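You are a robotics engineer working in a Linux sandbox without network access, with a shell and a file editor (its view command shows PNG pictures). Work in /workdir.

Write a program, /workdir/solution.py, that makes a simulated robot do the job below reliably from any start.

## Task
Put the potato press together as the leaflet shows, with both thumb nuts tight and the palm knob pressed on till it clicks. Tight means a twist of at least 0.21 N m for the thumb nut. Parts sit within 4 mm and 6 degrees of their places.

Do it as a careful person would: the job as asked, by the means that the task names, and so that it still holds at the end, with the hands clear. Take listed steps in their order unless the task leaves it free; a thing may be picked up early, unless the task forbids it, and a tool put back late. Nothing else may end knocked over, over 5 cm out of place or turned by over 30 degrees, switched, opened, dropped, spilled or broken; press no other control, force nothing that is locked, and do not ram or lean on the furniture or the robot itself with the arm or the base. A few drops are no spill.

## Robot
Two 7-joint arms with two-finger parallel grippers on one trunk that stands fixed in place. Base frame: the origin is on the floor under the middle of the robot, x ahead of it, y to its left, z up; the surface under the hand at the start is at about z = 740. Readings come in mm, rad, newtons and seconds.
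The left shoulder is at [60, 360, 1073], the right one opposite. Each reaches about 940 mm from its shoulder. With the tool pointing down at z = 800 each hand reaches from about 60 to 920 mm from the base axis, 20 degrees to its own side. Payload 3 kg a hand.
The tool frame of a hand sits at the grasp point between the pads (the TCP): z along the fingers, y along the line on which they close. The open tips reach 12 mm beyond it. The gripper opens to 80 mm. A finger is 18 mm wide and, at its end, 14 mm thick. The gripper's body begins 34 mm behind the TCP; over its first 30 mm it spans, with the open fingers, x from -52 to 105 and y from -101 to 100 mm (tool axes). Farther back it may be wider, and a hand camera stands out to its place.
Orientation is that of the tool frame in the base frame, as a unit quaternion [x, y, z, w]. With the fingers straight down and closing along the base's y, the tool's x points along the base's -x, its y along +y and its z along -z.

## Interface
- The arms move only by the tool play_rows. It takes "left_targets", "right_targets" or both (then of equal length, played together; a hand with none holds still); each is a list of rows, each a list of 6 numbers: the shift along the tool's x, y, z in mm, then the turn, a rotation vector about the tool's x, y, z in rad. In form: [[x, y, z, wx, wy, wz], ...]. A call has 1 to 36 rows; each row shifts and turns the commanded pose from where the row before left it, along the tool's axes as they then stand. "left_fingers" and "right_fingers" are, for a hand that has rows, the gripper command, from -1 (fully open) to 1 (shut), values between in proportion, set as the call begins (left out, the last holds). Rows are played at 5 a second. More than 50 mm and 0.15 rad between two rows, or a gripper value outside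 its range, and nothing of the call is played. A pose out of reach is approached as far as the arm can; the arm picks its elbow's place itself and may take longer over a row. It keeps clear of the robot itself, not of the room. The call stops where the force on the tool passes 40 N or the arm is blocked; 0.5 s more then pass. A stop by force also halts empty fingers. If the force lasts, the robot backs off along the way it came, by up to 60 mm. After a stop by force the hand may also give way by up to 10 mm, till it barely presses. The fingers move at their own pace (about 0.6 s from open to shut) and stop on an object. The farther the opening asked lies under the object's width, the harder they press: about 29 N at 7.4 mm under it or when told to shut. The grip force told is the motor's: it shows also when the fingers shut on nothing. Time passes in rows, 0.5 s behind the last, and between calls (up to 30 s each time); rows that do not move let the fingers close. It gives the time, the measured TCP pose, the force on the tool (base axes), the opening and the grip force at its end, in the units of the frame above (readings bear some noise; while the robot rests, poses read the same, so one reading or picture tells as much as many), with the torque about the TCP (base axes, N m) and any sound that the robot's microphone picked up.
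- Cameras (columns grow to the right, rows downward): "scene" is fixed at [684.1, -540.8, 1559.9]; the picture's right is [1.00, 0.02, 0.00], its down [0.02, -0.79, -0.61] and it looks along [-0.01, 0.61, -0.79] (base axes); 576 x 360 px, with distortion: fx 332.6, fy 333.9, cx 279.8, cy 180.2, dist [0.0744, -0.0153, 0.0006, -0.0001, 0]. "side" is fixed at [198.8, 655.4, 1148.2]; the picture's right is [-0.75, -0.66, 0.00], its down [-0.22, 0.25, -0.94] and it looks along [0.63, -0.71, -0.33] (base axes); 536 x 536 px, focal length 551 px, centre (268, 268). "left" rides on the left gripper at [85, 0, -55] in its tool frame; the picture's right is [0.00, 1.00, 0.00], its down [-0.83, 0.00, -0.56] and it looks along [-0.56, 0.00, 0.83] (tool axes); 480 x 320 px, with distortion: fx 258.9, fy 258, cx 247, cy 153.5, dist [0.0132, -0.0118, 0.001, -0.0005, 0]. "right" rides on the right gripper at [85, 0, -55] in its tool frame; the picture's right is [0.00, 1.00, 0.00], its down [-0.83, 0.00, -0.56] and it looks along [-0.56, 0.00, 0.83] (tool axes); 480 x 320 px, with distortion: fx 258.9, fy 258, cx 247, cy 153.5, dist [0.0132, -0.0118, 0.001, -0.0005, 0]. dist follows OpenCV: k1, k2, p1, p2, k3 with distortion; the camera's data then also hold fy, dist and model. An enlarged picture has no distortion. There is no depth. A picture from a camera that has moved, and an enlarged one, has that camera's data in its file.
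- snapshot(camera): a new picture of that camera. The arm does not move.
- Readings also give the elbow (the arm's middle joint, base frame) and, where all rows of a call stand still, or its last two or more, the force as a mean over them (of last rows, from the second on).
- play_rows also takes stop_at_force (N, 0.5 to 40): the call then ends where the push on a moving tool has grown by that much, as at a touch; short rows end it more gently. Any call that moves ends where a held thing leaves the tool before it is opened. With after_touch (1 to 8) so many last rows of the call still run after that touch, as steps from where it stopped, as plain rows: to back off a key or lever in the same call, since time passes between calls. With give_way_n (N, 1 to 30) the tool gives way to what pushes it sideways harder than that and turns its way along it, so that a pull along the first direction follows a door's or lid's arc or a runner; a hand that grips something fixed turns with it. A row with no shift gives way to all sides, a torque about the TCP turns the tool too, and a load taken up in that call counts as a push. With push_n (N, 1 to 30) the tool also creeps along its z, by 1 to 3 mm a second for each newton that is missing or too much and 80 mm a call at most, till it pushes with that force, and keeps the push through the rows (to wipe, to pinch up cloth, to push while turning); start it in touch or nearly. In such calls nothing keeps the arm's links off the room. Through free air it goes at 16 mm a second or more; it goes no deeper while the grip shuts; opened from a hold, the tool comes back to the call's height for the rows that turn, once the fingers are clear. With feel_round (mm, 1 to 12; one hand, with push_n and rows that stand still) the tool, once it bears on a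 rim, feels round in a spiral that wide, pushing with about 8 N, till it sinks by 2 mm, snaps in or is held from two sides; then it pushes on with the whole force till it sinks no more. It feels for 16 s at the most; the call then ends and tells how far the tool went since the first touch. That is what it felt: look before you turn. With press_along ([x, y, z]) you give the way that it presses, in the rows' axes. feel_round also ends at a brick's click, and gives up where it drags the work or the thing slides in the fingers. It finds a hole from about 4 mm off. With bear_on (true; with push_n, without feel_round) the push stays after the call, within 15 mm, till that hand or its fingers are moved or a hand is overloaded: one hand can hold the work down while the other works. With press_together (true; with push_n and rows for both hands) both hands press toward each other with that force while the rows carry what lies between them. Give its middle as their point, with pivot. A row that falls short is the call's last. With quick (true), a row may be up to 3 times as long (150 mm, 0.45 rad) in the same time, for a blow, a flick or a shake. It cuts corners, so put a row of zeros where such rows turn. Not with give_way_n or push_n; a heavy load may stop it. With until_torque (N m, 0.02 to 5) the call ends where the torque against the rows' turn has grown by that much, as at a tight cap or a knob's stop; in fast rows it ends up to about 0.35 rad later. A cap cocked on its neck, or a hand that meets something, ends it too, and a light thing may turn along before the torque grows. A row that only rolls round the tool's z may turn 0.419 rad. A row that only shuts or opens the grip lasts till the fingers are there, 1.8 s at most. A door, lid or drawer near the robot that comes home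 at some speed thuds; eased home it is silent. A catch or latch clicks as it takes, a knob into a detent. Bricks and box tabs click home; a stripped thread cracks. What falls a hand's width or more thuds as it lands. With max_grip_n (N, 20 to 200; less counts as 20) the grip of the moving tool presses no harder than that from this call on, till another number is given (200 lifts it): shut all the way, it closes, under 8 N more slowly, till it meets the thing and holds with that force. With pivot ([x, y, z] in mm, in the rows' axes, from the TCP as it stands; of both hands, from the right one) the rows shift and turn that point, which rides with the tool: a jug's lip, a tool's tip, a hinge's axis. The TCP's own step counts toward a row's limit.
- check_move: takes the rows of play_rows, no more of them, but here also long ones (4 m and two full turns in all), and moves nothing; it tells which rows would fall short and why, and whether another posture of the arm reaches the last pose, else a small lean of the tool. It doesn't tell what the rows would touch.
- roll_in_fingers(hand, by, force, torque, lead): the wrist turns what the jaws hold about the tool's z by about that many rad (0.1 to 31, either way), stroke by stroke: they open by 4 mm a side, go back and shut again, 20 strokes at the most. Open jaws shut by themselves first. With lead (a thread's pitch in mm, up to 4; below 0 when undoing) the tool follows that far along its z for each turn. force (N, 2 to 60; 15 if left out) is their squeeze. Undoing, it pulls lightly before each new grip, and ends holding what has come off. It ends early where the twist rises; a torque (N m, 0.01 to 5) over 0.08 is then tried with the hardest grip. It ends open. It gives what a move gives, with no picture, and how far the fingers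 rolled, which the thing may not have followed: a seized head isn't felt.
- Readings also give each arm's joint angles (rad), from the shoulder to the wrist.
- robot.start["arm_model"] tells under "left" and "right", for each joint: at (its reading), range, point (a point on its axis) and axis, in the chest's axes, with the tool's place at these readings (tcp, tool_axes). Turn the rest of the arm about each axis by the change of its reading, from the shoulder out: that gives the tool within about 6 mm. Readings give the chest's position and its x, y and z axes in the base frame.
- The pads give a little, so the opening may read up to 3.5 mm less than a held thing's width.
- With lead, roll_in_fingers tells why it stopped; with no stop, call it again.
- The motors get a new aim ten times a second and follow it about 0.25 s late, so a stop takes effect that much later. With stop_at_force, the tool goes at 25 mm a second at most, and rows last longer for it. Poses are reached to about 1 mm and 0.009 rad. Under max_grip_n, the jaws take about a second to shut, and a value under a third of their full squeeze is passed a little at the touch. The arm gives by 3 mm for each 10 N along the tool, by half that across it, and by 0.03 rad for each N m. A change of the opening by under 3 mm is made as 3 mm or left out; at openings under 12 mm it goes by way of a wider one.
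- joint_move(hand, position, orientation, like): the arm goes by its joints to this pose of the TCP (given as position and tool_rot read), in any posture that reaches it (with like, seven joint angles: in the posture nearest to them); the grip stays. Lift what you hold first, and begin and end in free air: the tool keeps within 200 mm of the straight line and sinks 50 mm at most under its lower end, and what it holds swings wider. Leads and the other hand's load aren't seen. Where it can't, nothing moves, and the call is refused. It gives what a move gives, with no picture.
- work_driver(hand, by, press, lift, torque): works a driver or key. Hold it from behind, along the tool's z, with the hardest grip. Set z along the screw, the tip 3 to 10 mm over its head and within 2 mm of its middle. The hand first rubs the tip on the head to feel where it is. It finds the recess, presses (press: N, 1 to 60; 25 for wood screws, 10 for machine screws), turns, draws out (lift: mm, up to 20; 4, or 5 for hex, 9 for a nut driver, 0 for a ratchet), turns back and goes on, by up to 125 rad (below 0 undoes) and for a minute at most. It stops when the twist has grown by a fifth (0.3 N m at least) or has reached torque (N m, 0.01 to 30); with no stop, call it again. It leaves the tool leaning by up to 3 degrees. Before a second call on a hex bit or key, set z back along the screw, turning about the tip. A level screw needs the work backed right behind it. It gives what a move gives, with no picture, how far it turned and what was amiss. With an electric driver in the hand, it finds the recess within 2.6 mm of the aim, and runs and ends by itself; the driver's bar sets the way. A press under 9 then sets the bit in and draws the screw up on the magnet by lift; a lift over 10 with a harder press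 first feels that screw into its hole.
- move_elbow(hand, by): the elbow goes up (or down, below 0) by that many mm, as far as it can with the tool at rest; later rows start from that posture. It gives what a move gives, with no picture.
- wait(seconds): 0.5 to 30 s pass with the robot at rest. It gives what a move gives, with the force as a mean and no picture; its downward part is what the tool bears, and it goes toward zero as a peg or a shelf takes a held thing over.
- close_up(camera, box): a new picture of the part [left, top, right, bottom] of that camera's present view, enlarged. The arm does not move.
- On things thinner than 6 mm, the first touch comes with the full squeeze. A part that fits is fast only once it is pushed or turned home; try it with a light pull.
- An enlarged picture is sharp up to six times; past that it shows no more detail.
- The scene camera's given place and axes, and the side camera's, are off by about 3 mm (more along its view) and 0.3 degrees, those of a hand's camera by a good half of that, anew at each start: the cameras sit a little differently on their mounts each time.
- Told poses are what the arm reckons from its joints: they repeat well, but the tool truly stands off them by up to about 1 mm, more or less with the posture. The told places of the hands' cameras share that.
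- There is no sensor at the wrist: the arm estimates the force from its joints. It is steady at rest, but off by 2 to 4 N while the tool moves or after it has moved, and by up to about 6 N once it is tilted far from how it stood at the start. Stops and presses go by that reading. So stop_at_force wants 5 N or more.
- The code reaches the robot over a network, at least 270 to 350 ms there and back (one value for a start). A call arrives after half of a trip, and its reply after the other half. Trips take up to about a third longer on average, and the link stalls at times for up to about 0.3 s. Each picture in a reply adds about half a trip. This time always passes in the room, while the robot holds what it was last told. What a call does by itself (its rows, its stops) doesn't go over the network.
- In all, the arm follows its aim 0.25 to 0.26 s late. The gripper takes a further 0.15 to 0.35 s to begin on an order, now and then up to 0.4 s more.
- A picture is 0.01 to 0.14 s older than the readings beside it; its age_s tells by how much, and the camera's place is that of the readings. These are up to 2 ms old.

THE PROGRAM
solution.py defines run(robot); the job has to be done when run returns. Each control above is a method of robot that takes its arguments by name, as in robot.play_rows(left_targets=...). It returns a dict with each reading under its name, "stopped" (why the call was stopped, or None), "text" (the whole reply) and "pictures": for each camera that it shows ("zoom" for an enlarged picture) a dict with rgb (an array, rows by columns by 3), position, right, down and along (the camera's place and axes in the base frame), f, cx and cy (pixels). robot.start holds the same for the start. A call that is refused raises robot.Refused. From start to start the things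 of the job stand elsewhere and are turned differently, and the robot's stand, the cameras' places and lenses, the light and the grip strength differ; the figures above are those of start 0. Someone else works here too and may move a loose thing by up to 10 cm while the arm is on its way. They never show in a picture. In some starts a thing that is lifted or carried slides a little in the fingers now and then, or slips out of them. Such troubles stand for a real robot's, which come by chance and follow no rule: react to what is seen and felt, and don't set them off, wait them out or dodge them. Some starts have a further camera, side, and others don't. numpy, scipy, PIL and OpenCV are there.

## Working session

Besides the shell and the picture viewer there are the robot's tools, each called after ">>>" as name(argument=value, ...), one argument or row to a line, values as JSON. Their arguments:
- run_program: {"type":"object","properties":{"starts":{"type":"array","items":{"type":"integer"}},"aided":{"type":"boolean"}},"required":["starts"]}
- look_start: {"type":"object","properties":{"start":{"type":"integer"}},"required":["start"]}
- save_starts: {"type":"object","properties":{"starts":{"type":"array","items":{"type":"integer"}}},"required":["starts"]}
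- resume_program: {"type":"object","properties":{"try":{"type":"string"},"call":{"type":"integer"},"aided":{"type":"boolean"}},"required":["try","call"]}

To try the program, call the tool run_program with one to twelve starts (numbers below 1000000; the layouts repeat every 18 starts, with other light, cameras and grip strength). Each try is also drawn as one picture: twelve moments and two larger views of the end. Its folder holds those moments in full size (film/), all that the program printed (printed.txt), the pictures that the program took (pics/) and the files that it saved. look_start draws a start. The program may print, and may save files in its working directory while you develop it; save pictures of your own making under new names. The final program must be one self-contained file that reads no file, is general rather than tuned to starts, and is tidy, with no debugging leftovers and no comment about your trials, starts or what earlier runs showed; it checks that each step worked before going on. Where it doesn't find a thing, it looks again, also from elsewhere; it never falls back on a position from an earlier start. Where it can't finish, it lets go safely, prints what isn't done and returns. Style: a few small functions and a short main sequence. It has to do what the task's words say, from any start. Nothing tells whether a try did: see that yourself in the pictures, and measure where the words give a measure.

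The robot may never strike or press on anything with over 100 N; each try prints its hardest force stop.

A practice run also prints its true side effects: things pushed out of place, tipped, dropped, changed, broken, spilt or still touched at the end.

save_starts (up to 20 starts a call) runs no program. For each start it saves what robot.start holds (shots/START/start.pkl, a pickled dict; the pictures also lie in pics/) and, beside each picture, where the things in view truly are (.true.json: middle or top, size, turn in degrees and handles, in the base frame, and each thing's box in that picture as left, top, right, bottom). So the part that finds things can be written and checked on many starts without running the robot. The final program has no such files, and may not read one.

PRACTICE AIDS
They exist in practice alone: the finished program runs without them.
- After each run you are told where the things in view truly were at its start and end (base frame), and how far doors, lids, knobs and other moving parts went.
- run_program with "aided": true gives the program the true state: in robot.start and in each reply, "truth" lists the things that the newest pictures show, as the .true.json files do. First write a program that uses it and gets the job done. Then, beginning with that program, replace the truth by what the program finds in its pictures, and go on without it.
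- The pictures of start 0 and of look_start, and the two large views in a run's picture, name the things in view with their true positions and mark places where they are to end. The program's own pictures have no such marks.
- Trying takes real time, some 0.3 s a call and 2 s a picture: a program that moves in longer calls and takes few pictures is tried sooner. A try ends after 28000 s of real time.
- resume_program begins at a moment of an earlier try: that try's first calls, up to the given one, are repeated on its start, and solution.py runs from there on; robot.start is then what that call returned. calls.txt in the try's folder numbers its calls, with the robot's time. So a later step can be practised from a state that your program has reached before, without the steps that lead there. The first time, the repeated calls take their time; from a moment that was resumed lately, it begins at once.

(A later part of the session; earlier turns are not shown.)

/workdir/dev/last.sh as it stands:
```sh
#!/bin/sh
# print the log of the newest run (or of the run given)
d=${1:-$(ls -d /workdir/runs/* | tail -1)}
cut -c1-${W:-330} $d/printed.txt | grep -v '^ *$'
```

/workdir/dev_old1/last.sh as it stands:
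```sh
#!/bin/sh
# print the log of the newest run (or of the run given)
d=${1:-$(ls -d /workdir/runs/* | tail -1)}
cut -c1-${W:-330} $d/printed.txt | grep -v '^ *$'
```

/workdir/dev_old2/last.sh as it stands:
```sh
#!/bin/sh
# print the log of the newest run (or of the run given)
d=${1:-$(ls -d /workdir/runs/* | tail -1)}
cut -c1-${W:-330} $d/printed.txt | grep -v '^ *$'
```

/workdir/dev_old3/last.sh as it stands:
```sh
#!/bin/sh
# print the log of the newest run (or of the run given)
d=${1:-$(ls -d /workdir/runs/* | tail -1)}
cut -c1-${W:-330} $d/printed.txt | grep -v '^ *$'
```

```bash
cd /workdir && W=210 dev/last.sh runs/022_start55 | grep -v "^survey\|!! " | sed -n '/^ricing/,/^hopper tube/p' | head -32; echo ...; W=190 dev/last.sh runs/022_start55 | grep -v "^survey\|!! " | sed -n '/^press plunger/,$p' | sed -n 8,28p; echo; W=200 dev/last.sh runs/022_start59 | grep -E "pick|examine" | sed -n 3,5p; W=200 dev/last.sh runs/022_start61 | grep -v "^survey\|!! "| sed -n '/^hopper cradle/,/^ricing/p' | cut -c1-150
```

```text
ricing disc 0 time 269.6 call 107
   pick right [625.1 163.4 769.5] 60.0 tilt -6.0 cost 14.2
   seen [ 0.15 -1.14  0.  ] 0.68 [ 0.6  1.1  0.3  1.2 -0.3  0.8 -0.2]
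   grip 57.8 27.7 [ 2.08 -0.38  0.02] 0.64 bias [-1.5  0.1  4.4] [ 0.3 -4.6  0. ]
   held [-3.35  0.07  4.97] [ 0.2 -4.8  0. ] 0.8 57.8 #29 true [1.0, 2.0] z -5 tilt 0
   base [755.36 -21.8  740.07] 88.73 0.03 0.78
   down [ 0.2 -0.4 77. ] [-0.3, -1.4, 0.7] {'stopped': 'stopped in row 2 (right hand): the force on the tool changed by as muc', 'time': 308.7}
   SHORT [755.9 -20.7 816.2] [-1.1 -0.2 -5.5] [-0.003  0.001  0.002]
   down [ 0.6 -0.8 77. ] [-2.0, -2.5, 7.6] {'time': 310.0}
   SHORT [755.9 -20.7 930.1] [1.9 0.2 5.7] [-0.002 -0.002 -0.   ]
   held [-0.05  0.    0.06] [ 0.  0. -0.] 0.8 57.8 #31 true [1.0, 2.0] z -8 tilt 5
   base [755.56 -21.98 740.08] 88.72 0.03 0.76
   down [ 0.8 -0.  77.2] [-0.6, -0.5, -0.5] {'stopped': 'stopped in row 2 (right hand): the force on the tool changed by as muc', 'time': 324.5}
   SHORT [756.1 -20.9 816.2] [-1.4  0.  -5.4] [-0.001 -0.003 -0.002]
   down [ 0.9 -0.9 76.9] [-2.1, 0.2, 8.4] {'time': 325.8}
   feel [ 2.5 -0.7 77.5] [2.0, -2.7, 6.3] {'time': 342.8, 'the right tool went since the first touch': [-0.1, 1.6, 0.0]}
   SHORT [756.1 -20.9 930.1] [0.5 0.4 5.3] [-0.001  0.007  0.002]
   held [-0.24 -0.01  0.08] [-0. -1.  0.] 0.77 57.8 #33 true [1.0, 1.0] z -8 tilt 4
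   base [755.35 -21.72 739.96] 88.73 0.04 0.76
   down [ 0.4 -0.6 77.3] [-0.9, -1.8, -0.1] {'stopped': 'stopped in row 2 (right hand): the force on the tool changed by as muc', 'time': 353.0}
   SHORT [756.2 -20.4 815.9] [-1.  -0.2 -5.8] [-0.002 -0.001 -0.002]
   down [ 0.6 -0.8 77.3] [-2.0, -2.6, 8.6] {'time': 354.3}
   feel [-0.1  0.  77.4] [0.2, -2.6, 7.6] {'time': 371.3, 'the right tool went since the first touch': [-0.7, -0.8, 0.0]}
the ricing disc does not go on
   SHORT [625.9 164.1 800. ] [0.9 1.6 6.4] [0.002 0.002 0.001]
   examine [([627.0, 165.0, 760.0], 2, 0.88, 1435)] #35 true [0.0, -0.0] z 0 tilt 0
   pick right [626.5 164.1 769.5] 60.0 tilt -6.0 cost 14.4
   seen [ 0.38 -0.89  0.  ] 0.72 [ 0.6  1.1  0.3  1.2 -0.3  0.8 -0.2]
   grip 57.8 28.0 [ 0.58 -0.36  0.25] 0.68 bias [ 0.5  0.1 -0.5] [ 0.   0.1 -0. ]
   held [0.01 0.02 0.01] [-0.  0. -0.] 0.75 57.8 #40 true [-0.0, 1.0] z -0 tilt 0
   base [755.53 -21.9  740.  ] 88.69 0.05 0.77
   down [ 0.2  0.6 73. ] [-0.9, -0.5, 3.1] {'time': 488.4}
...
   examine [([557.0, -12.0, 766.0], 103, 0.52, 477), ([598.0, 86.0, 742.0], 72, 0.28, -229)] #78 true [22.0, 48.0] z -55 tilt 102
   pick right [571.7  18.8 764. ] 65.0 tilt 0.0 cost 1.5
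   seen [-1.68 -2.36  0.  ] 0.35 [ 0.4  0.6  0.2  1.9 -0.2  0.7 -0.4]
   grip 11.0 28.5 [-0.54 -1.28  2.14] 0.35 bias [ 1.9 -0.2  0.6] [-0.  -3.6  0.1]
   held [-0.19  0.62 -0.73] [-0.  -1.8  0.1] 0.59 11.0 #82 true [0.0, 56.0] z -34 tilt 89
   taken 12.0 [-0.5, -0.7, -1.4] [-1.0, -2.3, -0.9] #82 true [0.0, 56.0] z -34 tilt 89
   examine [([541.0, -1.0, 740.0], 0, 0.74, 1296)] #83 true [0.0, -1.0] z 0 tilt 0
   pick right [540.   -1.8 835.6] 55.0 tilt -12.0 cost 4.4
   seen [ 0.38 -0.19  0.  ] 0.69 [ 0.4  0.4  0.2  2.2 -0.   0.4 -0.3]
   grip 12.0 27.4 [ 0.57 -0.3   0.08] 0.65 bias [ 0.4  0.  -3.3] [0.  0.8 0. ]
   held [ 0.09 -0.15 -0.1 ] [-0.1  0.1 -0. ] 0.68 12.0 #88 true [-2.0, 0.0] z 1 tilt 0
   base [755.23 -22.24 740.2 ] 88.69 0.04 0.69
   down [ 1.9 -4.  61. ] [-2.0, -1.2, -2.6] {'stopped': 'stopped in row 3 (right hand): the force on the tool changed by as muc', 'time': 1252.0}
   let go {'time': 1253.9}
   check [-1.4  0.3  6.1] 0.3 0.41 #90 true [2.0, 0.0] z -0 tilt 0
   check [-0.5 -2.1  3.5] 0.1 0.39 #91 true [2.0, 0.0] z -0 tilt 0
   check [-0.2 -2.3  2.4] 0.2 0.47 #92 true [2.0, 0.0] z -0 tilt 0
the press plunger is not in its place
   on base [-0.  -2.2 64. ] 0.39 #93 true [-0.0, 0.0] z -1 tilt 0
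      hunt [ 458. -402.  769.] 102.0 0.43
   examine [([459.0, -393.0, 767.0], 103, 0.11, -734), ([572.0, -400.0, 748.0], 80, 0.07, -1003)] #95 true [299.0, 380.0] z 34 tilt 0

   examine [([892.0, 223.0, 751.0], 91, 0.87, 998), ([851.0, 211.0, 751.0], 89, 0.88, 907)] #12 true [-20.0, -6.0] z -12 tilt 90
   pick left [870.1 221.4 754.9] 105.0 tilt 50.0 cost 22.6
   examine [([851.0, 211.0, 750.0], 89, 0.89, 919), ([892.0, 223.0, 751.0], 91, 0.88, 1018)] #15 true [21.0, 5.0] z -12 tilt 90
hopper cradle 0 time 429.6 call 178
   pick left [637.   79.7 753.5] -50.0 tilt -0.0 cost 7.3
   seen [-0.07  0.25 -0.  ] 0.76 [ 0.3  0.7  0.2  1.8 -0.2  0.6 -0.3]
   grip 73.4 37.5 [ 0.9   0.18 -0.05] 0.75 bias [-0.  -0.   0.1] [-0.   0.4  0.4]
   held [ 0.15  0.25 -0.23] [-0.1  0.8  0.8] 0.49 72.5 #35 true [-1.0, 0.0] z -1 tilt 0
   base [757.26  72.96 739.98] 93.97 0.11 0.69
   down [  0.7   0.2 170. ] [-0.7, -2.3, 2.8] {'stopped': 'stopped in row 1 (left hand): the force on the tool changed by as much', 'time': 455.9}
   down [  0.7  -0.9 169.8] [-1.2, 0.2, 2.4] {'stopped': 'stopped in row 1 (left hand): the force on the tool changed by as much', 'time': 457.4}
   held [-0.27  1.07 -1.08] [0.1 2.2 0.4] 0.51 72.5 #37 true [-2.0, -0.0] z 2 tilt 0
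   base [757.07  72.75 739.75] 94.01 0.12 0.61
   down [-7.00e-01 -1.00e-01  1.68e+02] [-0.7, -1.8, -0.9] {'stopped': 'stopped in row 1 (left hand): the force on the tool changed by as much', 'time
   down [-1.500e+00 -1.000e-01  1.572e+02] [-1.9, -2.6, 0.2] {'stopped': 'stopped in row 2 (left hand): the force on the tool changed by as much', 'ti
   feel [-1.3 -1.6 77.1] [0.5, -0.1, -0.3] {'time': 483.2, 'the left tool went since the first touch': [1.1, 0.3, -80.3]}
   held [-0.6  -1.28  0.8 ] [-0.7  3.7  1.3] 0.47 72.5 #39 true [-1.0, 0.0] z -10 tilt 8
   base [757.34  73.02 739.84] 94.06 0.15 0.72
   down [ -1.3  -0.2 144.6] [1.6, 0.8, 2.8] {'stopped': 'stopped in row 2 (left hand): the force on the tool changed by as much', 'time': 494.0}
   down [ -1.1  -0.2 144.5] [1.3, 0.2, 3.6] {'stopped': 'stopped in row 1 (left hand): the force on the tool changed by as much', 'time': 495.5}
   feel [-1.4  0.1 64.2] [2.4, -0.6, 1.2] {'time': 506.3, 'the left tool went since the first touch': [0.1, -0.7, -80.3]}
the hopper cradle does not go on
   examine [([638.0, 81.0, 739.0], 0, 0.82, 2903), ([638.0, 81.0, 751.0], 179, 0.81, 2574)] #42 true [0.0, -1.0] z 0 tilt 0
   pick left [638.1  80.8 753.5] -47.0 tilt 0.0 cost 7.0
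   seen [-0.06 -0.3  -0.  ] 0.78 [ 0.3  0.7  0.1  1.8 -0.2  0.6 -0.3]
   grip 73.4 38.5 [0.7  0.03 0.  ] 0.76 bias [0. 0. 0.] [-0.   0.4  0.4]
   held [-0.11  0.37 -0.94] [-0.1  1.   0.5] 0.72 73.4 #47 true [-1.0, -0.0] z 1 tilt 0
   base [757.42  73.06 739.76] 94.04 0.14 0.81
   down [-0.6 -0.9 57.2] [-0.2, -2.6, 1.6] {'time': 611.5}
   let go {'time': 613.5}
   check [ 0.5 -0.6 -1.4] 0.4 0.7 #49 true [-0.0, 0.0] z 0 tilt 0
ricing disc 0 time 618.7 call 271
```

```bash
cd /workdir && for r in runs/019_* runs/022_*; do W=120 dev/last.sh $r | sed -n '/^press plunger/,/^bridge/p' | grep check | head -3 | sed "s/^/$(basename $r)/"; done
```

```text
019_start36   check [-0.2 -1.9  2.9] 0.4 0.48 #48 true [1.0, -1.0] z -0 tilt 0
019_start36   check [-0.2 -2.4  2.4] 0.2 0.47 #49 true [1.0, -1.0] z -0 tilt 0
019_start36   check [-0.3 -2.1  1.8] 0.2 0.48 #50 true [1.0, -1.0] z -0 tilt 0
019_start37   check [ 0.7 -1.  -0.6] 0.9 0.57 #59 true [-1.0, -1.0] z -0 tilt 0
019_start38   check [-0.3 -0.3  2.5] 0.3 0.48 #48 true [0.0, 1.0] z -0 tilt 0
019_start47   check [-0.5 -0.5  1.7] 0.4 0.57 #55 true [-0.0, 1.0] z -0 tilt 0
019_start49   check [ 0.2 -0.1  1.7] 0.2 0.53 #45 true [-0.0, 0.0] z 0 tilt 0
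019_start50   check [-0.3 -1.4  0.4] 0.1 0.48 #45 true [-0.0, 1.0] z -0 tilt 0
022_start52   check [-0.7 -2.4 -0.6] 0.9 0.47 #78 true [0.0, 1.0] z -0 tilt 0
022_start53   check [-0.6 -2.3 -0.8] 0.9 0.52 #69 true [-0.0, 0.0] z 0 tilt 0
022_start55   check [-1.4  0.3  6.1] 0.3 0.41 #90 true [2.0, 0.0] z -0 tilt 0
022_start55   check [-0.5 -2.1  3.5] 0.1 0.39 #91 true [2.0, 0.0] z -0 tilt 0
022_start55   check [-0.2 -2.3  2.4] 0.2 0.47 #92 true [2.0, 0.0] z -0 tilt 0
022_start56   check [0.7 1.2 5.9] 0.9 0.49 #80 true [0.0, -1.0] z -0 tilt 0
022_start56   check [-0.2 -0.9  2.6] 0.3 0.48 #81 true [0.0, -1.0] z -0 tilt 0
022_start58   check [-0.   0.5  1.5] 0.2 0.55 #67 true [-0.0, 1.0] z 0 tilt 0
022_start61   check [ 0.6 -0.8  1.8] 0.7 0.52 #72 true [0.0, 0.0] z -0 tilt 1
022_start62   check [-0.5 -2.  -1.5] 0.7 0.54 #71 true [-2.0, 0.0] z -0 tilt 0
```

```bash
cd /workdir; wc -l dev/p*.py dev/debug_tail.py; cat dev/p1_shapes.py
```

```text
  282 dev/p1_shapes.py
  260 dev/p2_vision.py
  193 dev/p3_arm.py
  596 dev/p4_job.py
   33 dev/plans.py
   16 dev/probe1.py
   22 dev/probe2.py
   32 dev/probe_disc.py
   93 dev/debug_tail.py
 1527 total
"""Puts the potato press together. Lengths are in mm; a pose is a 4 x 4 matrix."""
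from contextlib import suppress
from dataclasses import dataclass
from itertools import chain, islice, product

import cv2
import numpy as np
from numpy.linalg import inv, norm
from scipy.ndimage import maximum_filter
from scipy.spatial import cKDTree
from scipy.spatial.transform import Rotation

TABLE = 740.0


# ---------------------------------------------------------------- geometry

def pose(xyz=(0, 0, 0), turn=(0, 0, 0)):
    matrix = np.eye(4)
    matrix[:3, :3] = Rotation.from_rotvec(turn).as_matrix()
    matrix[:3, 3] = xyz
    return matrix


def up(height):
    return pose((0, 0, height))


def at_height(matrix, z):
    return up(z - matrix[2, 3]) @ matrix


def spin(degrees):
    return pose(turn=(0, 0, np.radians(degrees)))


def lean(degrees):
    return pose(turn=(0, np.radians(degrees), 0))


def apply(matrix, points):
    return np.asarray(points, float) @ matrix[..., :3, :3].swapaxes(-1, -2) + (
        matrix[:3, 3] if matrix.ndim == 2 else matrix[:, None, :3, 3])


def turn_of(matrix):
    return Rotation.from_matrix(matrix[:3, :3]).as_rotvec()


def heading(matrix):
    """Turn about the vertical in degrees, read from the y axis."""
    return np.degrees(np.arctan2(-matrix[0, 1], matrix[1, 1]))


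def slope(matrix):
    """Degrees between the z axis and straight up."""
    return np.degrees(np.arccos(np.clip(matrix[2, 2], -1, 1)))


# ---------------------------------------------------------------- the parts

@dataclass(frozen=True)
class Solid:
    """An upright cylinder of radius rx or, given ry, a block with these half widths."""
    z0: float
    z1: float
    rx: float
    ry: float = 0
    x: float = 0
    y: float = 0
    bore: float = 0
    top: float = 0      # the radius of the upper edge, where that is rounded off


@dataclass(frozen=True)
class Shape:
    """A part with its foot at z = 0."""
    name: str
    solids: tuple
    rims: tuple = ()    # further circular edges, as (x, radius, z)
    face: float = 0     # the height of the level face by which it is found
    grip: float = 0     # how high above the foot the finger tips reach down to
    width: float = 0    # between the pads
    squeeze: float = 80     # how far under that width the jaws are told to go
    grip_turns: tuple = (0,)
    falls: tuple = ()   # the tilts at which it may lie after a fall, and from which it has to be righted
    foot: float = 0     # how high above the foot it is then taken
    plain: float = 0.56     # with this share of its outline in the pictures, it is plain to see

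    @property
    def round(self):
        return not any(s.ry for s in self.solids)

    @property
    def height(self):
        return max(s.z1 for s in self.solids)

    @property
    def spins(self):
        """The turns about its axis that leave the part looking the same."""
        return [spin(angle) for angle in range(0, 360, 5 if self.round else 180)]


POSTS = (-70, 70)
BASE = Shape("press base",
             (Solid(0, 15.3, 95, 55), *(Solid(15.3, 144.5, 6, x=x) for x in POSTS),
              *(Solid(146, 169, 4, x=x) for x in POSTS)),
             ((0, 31, 15.3), *((x, 3, 170) for x in POSTS)), face=15.3)
SLEEVE = Shape("spacer sleeve", (Solid(0, 42, 11),), ((0, 6.55, 40.5), (0, 6.55, 1.5)),
               face=41.5, grip=30, width=22, falls=(90,), foot=14)
CUP = Shape("mash cup", (Solid(2.5, 37.2, 30),), ((0, 26.7, 37.2), (0, 27.7, 0)),
            face=37.2, grip=22, width=60, falls=(90, 180), foot=9)
CRADLE = Shape("hopper cradle",
               (Solid(0, 12, 37, bore=31), Solid(0, 12, 24.5, 12.4, -59.5), Solid(0, 12, 24.5, 12.4, 59.5)),
               ((0, 32, 12), (0, 28, 0), *((x, 7.2, z) for x in POSTS for z in (0, 12))),
               face=12, grip=1.5, width=74, grip_turns=(40, -40), falls=(180,), foot=4.5)
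DISC = Shape("ricing disc", (Solid(0.4, 1.9, 29.6),), face=1.9, grip=-2.5, width=59)
TUBE = Shape("hopper tube", (Solid(0, 59.5, 29.9, bore=28),), ((0, 27.9, 60), (0, 27.9, 0)),
             face=60, grip=42, width=60, falls=(90,), foot=20)
PLUNGER = Shape("press plunger", (Solid(1.5, 10, 26), Solid(10, 101.5, 6), Solid(103, 114.2, 4)),
                ((0, 3.2, 115),), face=10, grip=82, width=12, falls=(103,), foot=35, plain=0.4)
BRIDGE = Shape("bridge bar", (Solid(0, 12, 86, 14),), ((0, 7, 12), *((x, 4.5, 12) for x in POSTS)),
               face=12, grip=1.5, width=28)
NUT = Shape("thumb nut", (Solid(4.3, 15.2, 14), Solid(0, 4.3, 8)), ((0, 4.3, 15.2), (0, 4.3, 0)),
            face=15.2, grip=4, width=30, falls=(180,), foot=6)
RING = Shape("buffer ring", (Solid(0.5, 8.5, 13),), ((0, 6.75, 7.6),), face=8.3, grip=1.5, width=26, squeeze=2.2)
KNOB = Shape("palm knob", (Solid(1.7, 22.4, 21, top=19.45),), ((0, 4.2, 0),),
             face=22.4, grip=5, width=42, falls=(180,), foot=9)
REST = Shape("disc rest", (Solid(0, 8, 25), Solid(8, 20, 18)), face=20)
LEAFLET = Shape("leaflet", (Solid(-1, 0, 210, 148, y=148),))


def standing(shape):
    """How a thing is laid out on the table."""
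    if shape is LEAFLET:
        return pose((0, 0, 5), (np.radians(60), 0, 0))
    return up(REST.face if shape is DISC else 0)


def lying(shape, tilt):
    """The part tilted by so many degrees, with its lowest point at z = 0."""
    return up(-apply(lean(tilt), skin(shape.solids))[:, 2].min()) @ lean(tilt) if tilt else up(0)


def landing(shape, at):
    """The way of resting on a level face that is most like this pose."""
    return lying(shape, min((0, *shape.falls), key=lambda tilt: abs(tilt - slope(at))))


def settled(shape, at):
    """The nearest pose in which the part rests flat on the table, or on its rest."""
    rest, axis = landing(shape, at), np.cross((0, 0, 1), at[:3, 2])
    turned = pose(turn=axis / (norm(axis) + 1e-9) * np.radians(slope(rest) - slope(at))) @ pose(turn=turn_of(at))
    return pose((*at[:2, 3], TABLE + rest[2, 3] + REST.face * (shape is DISC and at[2, 3] > TABLE + 15))) @ turned


def propped(shape, at):
    """Whether the part leans or lies on something else."""
    flat = settled(shape, at)
    return abs(slope(at) - slope(flat)) > 5 or abs(at[2, 3] - flat[2, 3]) > 3


def end_over_end(shape, at):
    return at @ up(shape.height) @ lean(180)


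def circle(x, y, radius, z):
    count = int(24 + 1.5 * radius)
    angle, piece = np.linspace(0, 2 * np.pi, count, endpoint=False), 2 * np.pi * radius / count
    cos, sin = np.cos(angle), np.sin(angle)
    return np.c_[x + radius * cos, y + radius * sin, z + 0 * cos, -piece * sin, piece * cos, 0 * cos]


def line(a, b):
    a, b = np.array(a, float), np.array(b, float)
    count = int(np.clip(norm(b - a) / 3, 4, 40))
    share = (np.arange(count)[:, None] + 0.5) / count
    return np.c_[a + share * (b - a), np.tile((b - a) / count, (count, 1))]


def edges(solid, eye):
    """Rows of (point, short piece of the edge there) along the edges that the solid can show to this eye."""
    s = solid
    if s.ry:
        corners = [(s.x + i * s.rx, s.y + j * s.ry) for i, j in ((1, 1), (-1, 1), (-1, -1), (1, -1))]
        return [line((*corners[i - 1], z), (*corners[i], z)) for i in range(4) for z in (s.z0, s.z1)]
    toward = np.arctan2(eye[1] - s.y, eye[0] - s.x)
    aside = np.arccos(s.rx / max(s.rx, np.hypot(eye[0] - s.x, eye[1] - s.y)))
    flanks = [(s.x + s.rx * np.cos(a), s.y + s.rx * np.sin(a)) for a in (toward - aside, toward + aside)]
    return ([circle(s.x, s.y, s.rx, s.z0), circle(s.x, s.y, s.top or s.rx, s.z1)]
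            + [line((*p, s.z0), (*p, s.z1)) for p in flanks if s.z1 - s.z0 > 4 and aside > 0.3])


def on_side(at):
    return 45 < slope(at) < 135


def levelled(shape, at):
    """A level frame with the part's heading, at the point where the fingers take it."""
    return pose(apply(at, (0, 0, shape.grip))) @ spin(heading(at))


def hidden(points, eye, solids, grow=-0.25):
    """Which of the points have one of the solids between them and the eye."""
    ray = eye - points + 1e-9
    result = np.zeros(len(points), bool)
    for s in solids:
        start = points - (s.x, s.y, (s.z0 + s.z1) / 2)
        half = np.array([s.rx, s.ry or s.rx, (s.z1 - s.z0) / 2]) + grow
        a, b = (-half - start) / ray, (half - start) / ray
        enter, leave = np.minimum(a, b).max(1), np.maximum(a, b).min(1)
        if not s.ry:
            length = (ray[:, :2] ** 2).sum(1)
            nearest = -(start[:, :2] * ray[:, :2]).sum(1) / length
            chord = nearest ** 2 - ((start[:, :2] ** 2).sum(1) - half[0] ** 2) / length
            chord = np.sqrt(np.maximum(chord, 0))
            enter, leave = np.maximum(enter, nearest - chord), np.minimum(leave, nearest + chord)
        enter, leave = np.maximum(enter, 0), np.minimum(leave, 1)
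        widest = np.maximum(*(norm(start[:, :2] + share[:, None] * ray[:, :2], axis=1) for share in (enter, leave)))
        result |= (enter < leave) & (widest >= s.bore)
    return result


def outline(shape, eye):
    """Points and tangents of the edges that an eye sees, all in the part's own frame."""
    rows = np.concatenate([e for s in shape.solids for e in edges(s, eye)])
    rows = [rows[~hidden(rows[:, :3], eye, shape.solids)]]
    for x, radius, z in shape.rims:
        rim = circle(x, 0, radius, z)
        rows.append(rim[~hidden(rim[:, :3] + 3 * eye / norm(eye), eye, shape.solids)])
    rows = np.concatenate(rows)
    return rows[:, :3], rows[:, 3:]


def skin(solids):
    """Points spread over the solids' surface."""
    points = []
    for s in solids:
        levels = np.linspace(s.z0, s.z1, int((s.z1 - s.z0) / 8) + 2)
        if s.ry:
            across = [np.linspace(c - r, c + r, int(r / 4) + 2) for c, r in ((s.x, s.rx), (s.y, s.ry))]
            points.append(np.array(list(product(*across, levels))))
        else:
            points += [circle(s.x, s.y, s.rx, z)[::2, :3] for z in levels]
    return np.concatenate(points)


def depth_in(solid, points):
    """How deep the points lie in the solid; below 0, how far they are from it."""
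    s = solid
    local = np.abs(points - (s.x, s.y, (s.z0 + s.z1) / 2))
    across = local[:, :2] - (s.rx, s.ry) if s.ry else norm(local[:, :2], axis=1) - s.rx
    beyond = np.c_[across, local[:, 2] - (s.z1 - s.z0) / 2]
    return -norm(np.maximum(beyond, 0), axis=1) - np.minimum(beyond.max(1), 0)


def hand_solids(opening):
    """The gripper, its camera and the wrist, in the tool's frame; the fingers come first."""
    fingers = [Solid(z0, z1, half, thick / 2, y=side * (opening / 2 + gap + thick / 2))
               for side in (-1, 1)
               for z0, z1, half, gap, thick in ((-5, 12, 9, 0, 14), (-19, -5, 10, 6, 15), (-33, -19, 11, 13, 13))]
    return (*fingers, Solid(-60, -33, 23, 104), Solid(-152, -60, 32, 104), Solid(-300, -107, 46, 46),
            Solid(-80, -44, 12, 16, -40), Solid(-84, -46, 19, 18, 91), Solid(-100, -68, 30, 8, 57))


@dataclass(eq=False)
class Thing:
    shape: Shape
    pose: np.ndarray
    seat: np.ndarray = None     # its place on the base, once it is fitted

    @property
    def points(self):
        return apply(self.pose, skin(self.shape.solids))

    def overlaps(self, other):
        """Whether some of the other's core lies within it."""
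        core = apply(inv(self.pose), other.points + 0.2 * (other.points.mean(0) - other.points))
        return any((depth_in(s, core) > 0).any() for s in self.shape.solids)

    def clear_of(self, others):
        return not any(self.overlaps(other) or other.overlaps(self) for other in others)
```

```bash
cd /workdir; cat dev/p2_vision.py
```

```text
# ---------------------------------------------------------------- seeing

def camera_pose(picture):
    axes = np.c_[picture["right"], picture["down"], picture["along"]]
    return pose(picture["position"], Rotation.from_matrix(axes).as_rotvec())


def edge_field(image):
    """Each pixel's edge as a vector at twice its angle; its length nears 1 at a clear edge."""
    image = cv2.GaussianBlur(image, (0, 0), 0.9)
    gx, gy = (cv2.Sobel(image, -1, *axis, scale=1 / 8) for axis in ((1, 0), (0, 1)))
    xx, yy, xy = (gx * gx).sum(2), (gy * gy).sum(2), (gx * gy).sum(2)
    faint = (0.035 * (image.mean(2) + 30)) ** 2
    return np.dstack([xx - yy, 2 * xy]) / (xx + yy + faint)[..., None]


def sample(image, pixels, mode=cv2.INTER_LINEAR):
    flat = pixels.reshape(len(pixels), -1, 2).astype(np.float32)
    return cv2.remap(image, flat, None, mode).reshape(*pixels.shape[:-1], -1)


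class View:
    """A picture of a hand's camera, with the poses of the camera and the tool."""

    def __init__(self, picture, camera, tool, opening):
        self.picture, self.camera, self.tool, self.opening = picture, camera, tool, opening
        self.rgb = picture["rgb"].astype(np.float32)
        self.smooth = cv2.GaussianBlur(self.rgb, (0, 0), 0.8)
        self.field, self.mask = edge_field(self.rgb), None

    def pixels(self, points, camera=None):
        p = self.picture
        local = apply(inv(self.camera if camera is None else camera), points)
        depth = np.maximum(local[..., 2], 1)
        x, y = local[..., 0] / depth, local[..., 1] / depth
        k1, k2, p1, p2, _ = p.get("dist", [0] * 5)
        r2 = np.minimum(x * x + y * y, 3)
        gain = 1 + k1 * r2 + k2 * r2 * r2
        x, y = x * gain + 2 * p1 * x * y + p2 * (r2 + 2 * x * x), y * gain + 2 * p2 * x * y + p1 * (r2 + 2 * y * y)
        return np.stack([p["cx"] + p["f"] * x, p["cy"] + p.get("fy", p["f"]) * y], -1) - 0.5

    def covers(self, others):
        return [(self.tool, hand_solids(self.opening)[:6])] + [(t.pose, t.shape.solids) for t in others]

    def shows(self, points, others=()):
        """Which points lie in the picture and behind neither the fingers nor the other things."""
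        pixels = self.pixels(points)
        seen = ((pixels > 3) & (pixels < np.array(self.rgb.shape[1::-1]) - 4)).all(1)
        for frame, solids in self.covers(others):
            back = inv(frame)
            seen &= ~hidden(apply(back, points), apply(back, self.camera[:3, 3]), solids,
                            0.7 if frame is self.tool else -0.4)
        return seen

    def without(self, others):
        """The view with no edges on the picture's border, the fingers and the other things."""
        mask = np.zeros(self.rgb.shape[:2], np.float32)
        mask[2:-2, 2:-2] = 1
        for frame, solids in self.covers(others):
            for solid in solids[1:] if solids is BASE.solids else solids:
                points = apply(frame, skin((solid,)))
                pixels = self.pixels(points[apply(inv(self.camera), points)[:, 2] > 20])
                if len(pixels):
                    cv2.fillConvexPoly(mask, cv2.convexHull(pixels.round().astype(np.int32)), 0)
        view = View(self.picture, self.camera, self.tool, self.opening)
        view.mask = cv2.erode(mask, np.ones((3, 3)))
        view.field *= view.mask[..., None]
        return view

    def trace(self, shape, at, others=()):
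        """The visible edge points of a part (own frame), their pixels, the normals and the lengths there."""
        points, tangents = outline(shape, apply(inv(at), self.camera[:3, 3]))
        seen = self.shows(apply(at, points), others)
        points, tangents = points[seen], tangents[seen]
        pixels = self.pixels(apply(at, points))
        along = 20 * (self.pixels(apply(at, points + tangents / 20)) - pixels)
        lengths = norm(along, axis=1) + 1e-9
        return points, pixels, along[:, ::-1] * (-1, 1) / lengths[:, None], lengths

    def nearest_edges(self, pixels, normals, reach):
        """The best edge within reach along each normal, and a weight for its clearness."""
        steps = np.arange(-reach - 1, reach + 1.01, 0.5)
        strip = pixels[:, None] + steps[:, None] * normals[:, None]
        aside = 1.5 * normals[:, None, ::-1] * (1, -1)
        profile = sum(sample(self.smooth, strip + k * aside, cv2.INTER_CUBIC) for k in (-1, 0, 1)) / 3
        rise = norm(profile[:, 2:] - profile[:, :-2], axis=2)
        before, here, after, steps = rise[:, :-2], rise[:, 1:-1], rise[:, 2:], steps[2:-2]
        merit = (here >= before) * (here > after) * np.sqrt(here) * np.exp(-0.7 * (steps / reach) ** 2)
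        best = np.arange(len(pixels)), merit.argmax(1)
        bend = np.minimum(before[best] - 2 * here[best] + after[best], -1e-6)
        offset = steps[best[1]] + np.clip(0.25 * (before[best] - after[best]) / bend, -0.5, 0.5)
        return pixels + offset[:, None] * normals, (merit[best] > 0) * here[best] ** 2 / (here[best] ** 2 + 25)


def support(shape, at, views, others=(), nearby=None):
    """Which share of the part's outline lies on edges in the pictures, at a pose or at each of some nearby."""
    total, length = np.zeros(() if nearby is None else len(nearby)), 0
    for view in views:
        points, _, normals, lengths = view.trace(shape, at, others)
        if len(points):
            doubled = np.c_[normals[:, 0] ** 2 - normals[:, 1] ** 2, 2 * normals.prod(1)]
            pixels = view.pixels(apply(at if nearby is None else nearby, points))
            total += (sample(view.field, pixels) * doubled).sum(-1) @ lengths
            length += lengths.sum()
    return total / max(length, 150)


def evidence(shape, at, views, others):
    """Like support, but the more so the longer the outline is that agrees."""
    return (support(shape, at, views, others) - 0.35) * sum(view.trace(shape, at, others)[3].sum() for view in views)


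def search(shape, at, views, ranges, others):
    """The best pose in a grid round the given one; ranges are x, y, z (mm), tip and turn (rad)."""
    step = 3 * min(norm(view.camera[:3, 3] - at[:3, 3]) / view.picture["f"] for view in views)
    size = np.abs(skin(shape.solids) - (0, 0, shape.grip)).max()
    x, y, z, tips, turns = (np.linspace(-half, half, 2 * min(round(half / stride), 36) + 1) * (half > stride / 2)
                            for half, stride in zip(ranges, (step, step, step, 2 * step / size, step / size)))
    shifts = np.tile(np.eye(4), (len(x) * len(y) * len(z), 1, 1))
    shifts[:, :3, 3] = list(product(x, y, z))
    best, frame = (-1, at), levelled(shape, at)
    for tip, turn in product(tips, (0,) if shape.round and abs(at[2, 2]) > 0.99 else turns):
        turned = pose(turn=(0, tip, turn)) @ inv(frame) @ at
        poses = frame @ shifts @ turned
        scores = support(shape, frame @ turned, views, others, poses)
        if scores.max() > best[0]:
            best = scores.max(), poses[scores.argmax()]
    return best[1]


def fit(shape, at, views, spread, others=(), lens=False, reaches=(4, 3, 2, 2, 1.5)):
    """Draws the part's outline onto the pictures' edges.

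    spread tells how far each shift (mm) and turn (rad) of the part may be off. With lens, the
    camera's place on its mount is fitted too. Returns the pose and that correction.
    """
    spread = np.array([*spread, *([3, 3, 3, 0.003, 0.003, 0.003] if lens else [])], float)
    frame = levelled(shape, at)

    def poses(values):
        step = np.r_[values * spread, np.zeros(6)]
        return frame @ pose(step[:3], step[3:6]) @ inv(frame) @ at, pose(step[6:9], step[9:12])

    def misses(values):
        part, mount = poses(values)
        return np.concatenate([((view.pixels(apply(part, points), camera @ mount) - found) * normals).sum(1)
                               for view, camera, points, normals, found, _ in matches])

    values, cameras = np.zeros(len(spread)), [view.camera for view in views]
    for reach in reaches:
        matches = []
        for view, camera in zip(views, cameras):
            points, pixels, normals, _ = view.trace(shape, poses(values)[0], others)
            if len(points):
                matches.append((view, camera, points, normals, *view.nearest_edges(pixels, normals, reach)))
        if not matches:
            break
        miss, clearness = misses(values), np.concatenate([m[-1] for m in matches])
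        slopes = np.array([misses(values + 1e-3 * axis) - miss for axis in np.eye(len(values))]).T * 1e3
        step = np.zeros(len(values))
        for _ in range(6):
            weights = 0.5 * clearness / (1 + ((miss + slopes @ step) / (0.3 * reach)) ** 2)
            step = -np.linalg.solve(slopes.T * weights @ slopes + np.eye(len(values)),
                                    slopes.T * weights @ miss + values)
        values = values + step
        for view, camera in zip(views, cameras):
            view.camera = camera @ poses(values)[1]
    return poses(values)


def locate(shape, at, views, ranges, spread, others=(), **options):
    """A part's pose near the given one, and how well the pictures support it."""
    at = fit(shape, search(shape, at, views, ranges, others), views, spread, others, **options)[0]
    return at, support(shape, at, views, others)


def measure_load(shape, expected, view):
    """The pose of a part in the fingers, where it can slide down and swing between the pads."""
    aside, swing = (0.02, 1e-3) if shape is RING else (1, 0.02)    # a squashed ring would seem to be farther off
    spread = aside, aside, 2, swing, swing, 1e-4 if shape.round else 0.03
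    return locate(shape, expected, [view], (aside, aside, 5, 4 * swing, 0), spread)


CELL = 1.5
GRID = np.dstack(np.meshgrid(np.arange(470, 1020, CELL), np.arange(-420, 560, CELL)))
ON_TABLE = (5, 5, 0.01, 1e-4, 1e-4, 0.1)
PROPPED = (5, 5, 5, 0.15, 0.15, 0.1)


def plan_field(views, height):
    """The mean edge field of the pictures, laid onto a level plane over the table."""
    grid = np.dstack([GRID, np.full(GRID.shape[:2], TABLE + height)])
    total, count = 0, 0.5
    for view in views:
        pixels = view.pixels(grid)
        seen = sample(view.mask, pixels)
        total, count = total + edge_field(sample(view.rgb, pixels)) * seen, count + seen
    return total / count


def guesses(shape, views):
    """The poses on the table at which the pictures best show the edges of a thing's level face."""
    rest = standing(shape)
    height = apply(rest, (0, 0, shape.face))[2]
    points, tangents = outline(shape, apply(inv(rest), (0, 0, 1e4)))
    level = np.abs(apply(rest, points)[:, 2] - height) < 2
    field, half = plan_field(views, height), int(norm(points[level, :2], axis=1).max() / CELL) + 2
    turns = (0,) if shape.round else range(-130, -50) if shape is LEAFLET else range(0, 180, 2)
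    scores = []
    for turn in turns:
        placed = spin(turn) @ rest
        cells = np.round(apply(placed, points[level])[:, 1::-1] / CELL).astype(int) + half
        tx, ty, _ = placed[:3, :3] @ tangents[level].T / norm(tangents[level], axis=1)
        kernel = np.zeros((2 * half + 1, 2 * half + 1, 2), np.float32)
        np.add.at(kernel, tuple(cells.T), np.c_[ty * ty - tx * tx, -2 * tx * ty])
        scores.append(sum(cv2.filter2D(field[..., k], -1, kernel[..., k], borderType=cv2.BORDER_CONSTANT)
                          for k in (0, 1)))
    best, which = np.max(scores, 0), np.argmax(scores, 0)
    peaks = sorted(map(tuple, np.argwhere(best == maximum_filter(best, max(15, half)))), key=lambda c: -best[c])
    return [pose((*GRID[cell], TABLE)) @ spin(turns[which[cell]]) @ rest for cell in peaks[:6]]


def find(wanted, views, known, least):
    """As many of the wanted shapes as the pictures show standing on the table, beside the known things."""
    finds, bare = [], [view.without(known) for view in views]
    for shape in dict.fromkeys(wanted):
        ranges, spread = (7, 7, 0, 0, 0.02), ON_TABLE
        if shape is LEAFLET:
            ranges, spread = (30, 3, 0, 0, 0), (10, 3, 3, 0.01, 0.01, 0.01)
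        finds += [(shape, *locate(shape, at, views, ranges, spread, known)) for at in guesses(shape, bare)]
    found = []
    for shape, at, score in sorted(finds, key=lambda entry: -entry[2]):
        thing = Thing(shape, at)
        missing = wanted.count(shape) > sum(t.shape is shape for t in found)
        if missing and score > least and thing.clear_of(known + found):
            found.append(thing)
            thing.score = score  # dbg
    return found


def hunt(shape, spots, tilts, views, known):
    """Yields the poses round the spots at which the pictures may show a fallen part, the doubtful ones last."""
    bare, doubtful = [view.without(known) for view in views], []
    for spot, rest in product(spots, [lying(shape, tilt) for tilt in tilts]):
        near = [view for view in bare if view.shows(spot[None, :3, 3])[0]]
        if near:
            at = spot @ pose(-apply(rest, (0, 0, shape.grip)) * (1, 1, 0)) @ rest
            at = search(shape, at, near, (40, 40, 0, 0, np.pi), ())
            at, score = locate(shape, at, views, (4, 4, 0, 0, 0.1), PROPPED, known)
            thing = Thing(shape, at)
            open_to_view = any(view.shows(thing.points.mean(0)[None], known)[0] for view in near)
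            if score > shape.plain - 0.15 and open_to_view and thing.clear_of(known):
                if score > shape.plain - 0.05: print('      hunt', at[:3, 3].round(), slope(at).round(), score.round(2))  # dbg
                if score > shape.plain + 0.05:
                    yield at
                else:
                    doubtful.append((score, at))
    yield from (at for _, at in sorted(doubtful, key=lambda entry: -entry[0]))
```

```bash
cd /workdir; cat dev/p3_arm.py
```

```text
# ---------------------------------------------------------------- moving

DOWN = lean(180)    # fingers straight down, the camera on the robot's side
STILL = [0.0] * 6
SAFE = TABLE + 213  # all but the leaflet lies well below this
HIGH = TABLE + 320  # the hands swing and meet this high
EASY = [0, -0.4, 0, 2.5, 0, 1, 0]   # the elbow up and every joint well inside its range


class Setback(Exception):
    """A step did not work out."""


class Arm:
    def __init__(self, robot, side):
        self.robot, self.side, self.sign = robot, side, 1 if side == "left" else -1
        self.shoulder = np.array(robot.start["arm_model"][side]["point"][0]) + robot.start["chest position"]
        self.reply = robot.start
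        self.aim = self.tool
        self.wide = robot.start["pictures"][side]
        self.mount = inv(self.tool) @ camera_pose(self.wide)
        self.lens, self.calibrated = np.eye(4), False
        self.home = pose((430, 420 * self.sign, HIGH)) @ DOWN

    def read(self, name):
        return self.reply[f"{self.side}_{name}"]

    @property
    def tool(self):
        return pose(self.read("position"), Rotation.from_quat(self.read("tool_rot")).as_rotvec())

    @property
    def opening(self):
        return self.read("gripper_width")

    def holds(self, width):
        return abs(self.opening - width + 1.5) < 3.5

    def twist(self, tool):
        """The tool's heading in degrees, unwrapped so that the last joint stays in its range."""
        out = tool[:3, 3] - self.shoulder
        bearing = np.degrees(np.arctan2(out[1], out[0]))
        return bearing + self.sign * ((self.sign * (heading(tool) - bearing) + 225) % 360 - 225)

    def strain(self, tool):
        """A small number for an easy posture, infinity for one out of reach."""
        flange = tool[:3, 3] - 207 * tool[:3, 2] - self.shoulder
        along = flange @ tool[:3, 2]
        stretch = np.hypot(along, norm(flange - along * tool[:3, 2]) - 88)
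        roll = self.sign * (self.twist(tool) - np.degrees(np.arctan2(flange[1], flange[0])))
        if stretch > 712 or not -195 < roll < 105:
            return np.inf
        return abs(roll + 20) / 60 + max(0, stretch - 670) / 12

    def line(self, start, goal, stride=48):
        """Poses along a straight line, one for each row; it begins and ends gently."""
        swing = self.twist(goal) - self.twist(start) if norm(turn_of(inv(start) @ goal)) > 0.2 else 0
        rest = turn_of(inv(spin(swing) @ start) @ goal)
        shift = goal[:3, 3] - start[:3, 3]
        count = int(np.ceil(1.5 * max(norm(shift) / stride, (abs(np.radians(swing)) + norm(rest)) / 0.145, 0.1)))
        way = []
        for share in np.arange(1, count + 1) / count:
            share = share * share * (3 - 2 * share)
            way.append(spin(swing * share) @ start @ pose(turn=rest * share))
            way[-1][:3, 3] = start[:3, 3] + shift * share
        return way

    def play(self, rows, opening=None, **options):
        if opening is not None:
            options[f"{self.side}_fingers"] = float(np.clip(1 - opening / 40, -1, 1))
        self.reply = self.robot.play_rows(**{f"{self.side}_targets": rows}, **options)
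        return self.reply["stopped"]

    def follow(self, way, rest=1, **options):
        """Goes through the poses, one a row; tells whether it got to the last without a stop."""
        steps = [inv(a) @ b for a, b in zip((self.aim, *way), way)]
        rows = [[*step[:3, 3].tolist(), *turn_of(step).tolist()] for step in steps] + [STILL] * rest
        stopped = any(self.play(rows[first:first + 36], **options) for first in range(0, len(rows), 36))
        miss = inv(way[-1]) @ self.tool
        arrived = not stopped and norm(miss[:3, 3]) < 4 and norm(turn_of(miss)) < 0.04
        if not stopped and not arrived: print('   SHORT', way[-1][:3, 3].round(1), miss[:3, 3].round(1), turn_of(miss).round(3))  # dbg
        self.aim = way[-1] @ pose(0.4 * miss[:3, 3], 0.3 * turn_of(miss)) if arrived else self.tool
        return arrived

    def move(self, *goals, **options):
        way = [tool for a, b in zip((self.aim, *goals), goals) for tool in (*self.line(a, b), b)]
        return self.follow(way[:-1], **options)

    def stopped(self):
        return Setback(f"the {self.side} arm was stopped: {self.reply['stopped'] or 'out of reach'}")

    def go(self, *goals, **options):
        if not self.move(*goals, **options) and (self.reply["stopped"] or not self.move(goals[-1], **options)):
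            raise self.stopped()

    def hover(self, goal):
        """Goes to a pose and takes out what it misses sideways."""
        for _ in range(4):
            self.go(goal, rest=2)
            if norm(self.tool[:2, 3] - goal[:2, 3]) < 0.35:
                break

    def carry(self, goal, room, ceiling):
        """Goes to the goal, rising as far as the things on the way ask; room tells the space round a pose."""
        way = [self.aim] + self.line(self.aim, at_height(goal, self.aim[2, 3]), 30)
        needs = maximum_filter([next(z + 10 for z in np.arange(ceiling - 10, TABLE - 20, -10)
                                     if room(at_height(tool, z)) < 15) for tool in way], 3)
        needs = np.minimum(np.maximum.accumulate(needs), np.maximum.accumulate(needs[::-1])[::-1])
        needs[[0, -1]] = np.maximum(needs[[0, -1]], (self.aim[2, 3], goal[2, 3]))
        rows = np.arange(len(way))
        way = [at_height(tool, (needs - 30 * np.abs(rows - row)).max()) for row, tool in zip(rows, way)]
        if not self.follow(self.line(self.aim, way[0], 30) + way[1:]) and self.reply["stopped"]:
            raise self.stopped()
        self.go(goal, rest=2)

    def swing(self, goal, like=EASY):
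        """Goes to a pose in free air by the joints."""
        self.reply = self.robot.joint_move(hand=self.side, position=goal[:3, 3].tolist(), like=like,
                                           orientation=Rotation.from_matrix(goal[:3, :3]).as_quat().tolist())
        self.aim = self.tool
        if self.reply["stopped"]:
            raise self.stopped()

    def roll(self, angle, stride=0.4, **options):
        """Turns the tool about its own z; tells why it stopped, if it did."""
        count = int(abs(angle) / stride) + 1
        stopped = self.play([[0, 0, 0, 0, 0, float(angle / count)]] * count + [STILL], **options)
        self.aim = self.tool
        return stopped

    def rise(self, height=SAFE + 12):
        if self.aim[2, 3] < height - 1:
            self.move(at_height(self.aim, height))

    def park(self):
        self.rise(SAFE + 57)
        self.swing(self.home)

    def overlook(self, target, turn=0, height=235):
        """A pose within reach from which the camera looks down on the target."""
        out = target[:2] - self.shoulder[:2]
        facing = pose((*target[:2], TABLE), (0, 0, np.arctan2(out[1], out[0])))
        poses = [facing @ pose((-back, 0, height)) @ spin(turn) @ DOWN for back in range(60, 300, 10)]
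        return next((tool for tool in poses if self.strain(tool) < np.inf), poses[-1])

    def look_from(self, tool, points=None):
        """Takes the open hand over everything to a pose, and a picture from there."""
        hand = skin(hand_solids(80))
        height = max(tool[2, 3], *(SAFE - (hand @ end[2, :3]).min() for end in (self.aim, tool)))
        self.go(at_height(self.aim, max(height, self.aim[2, 3])), at_height(tool, height), tool, rest=3, opening=80)
        return self.look(points)

    def press(self, force, **options):
        """Pushes straight down with this force."""
        self.play([STILL] * 15, push_n=force, press_along=(-self.tool[2, :3]).tolist(), **options)
        self.aim = self.tool

    def fingers(self, opening, **options):
        self.play([STILL] * 4, opening, **options)

    def look(self, points=None):
        """A new picture; given points, it is enlarged to show just them."""
        if points is None:
            picture = self.robot.snapshot(camera=self.side)["pictures"][self.side]
        else:
            size = np.array(self.wide["rgb"].shape[1::-1])
            pixels = np.clip(View(self.wide, self.tool @ self.mount @ self.lens, None, 0).pixels(points), 0, size)
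            half = size / 2 * np.clip(((np.ptp(pixels, axis=0) + 24) / size).max(), 1 / 5, 0.97)
            middle = np.clip((pixels.min(0) + pixels.max(0)) / 2, half, size - half)
            box = np.r_[middle - half, middle + half].round().astype(int).tolist()
            picture = self.robot.close_up(camera=self.side, box=box)["pictures"]["zoom"]
        camera = camera_pose(picture)
        return View(picture, camera @ self.lens, camera @ inv(self.mount), self.opening)


def tip_height(tool, opening):
    """How far the lowest corner of the finger tips is over the table."""
    return tool[2, 3] + 12 * tool[2, 2] - np.abs(tool[2, :2]) @ (9, opening / 2 + 14) - TABLE


def clearance(tool, opening, points):
    """The least distance between the hand and the points, or between its body and the table."""
    local = apply(inv(tool), points)
    local = local[np.abs(local).max(1) < 170]
    least = 30.0
    for index, s in enumerate(hand_solids(opening)):
        middle, half = np.array([s.x, s.y, (s.z0 + s.z1) / 2]), np.array([s.rx, s.ry, (s.z1 - s.z0) / 2])
        least = norm(np.maximum(np.abs(local - middle) - half, 0), axis=1).min(initial=least)
        if index >= 6:
            least = min(least, apply(tool, middle)[2] - np.abs(tool[2, :3]) @ half - TABLE)
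    return least
```

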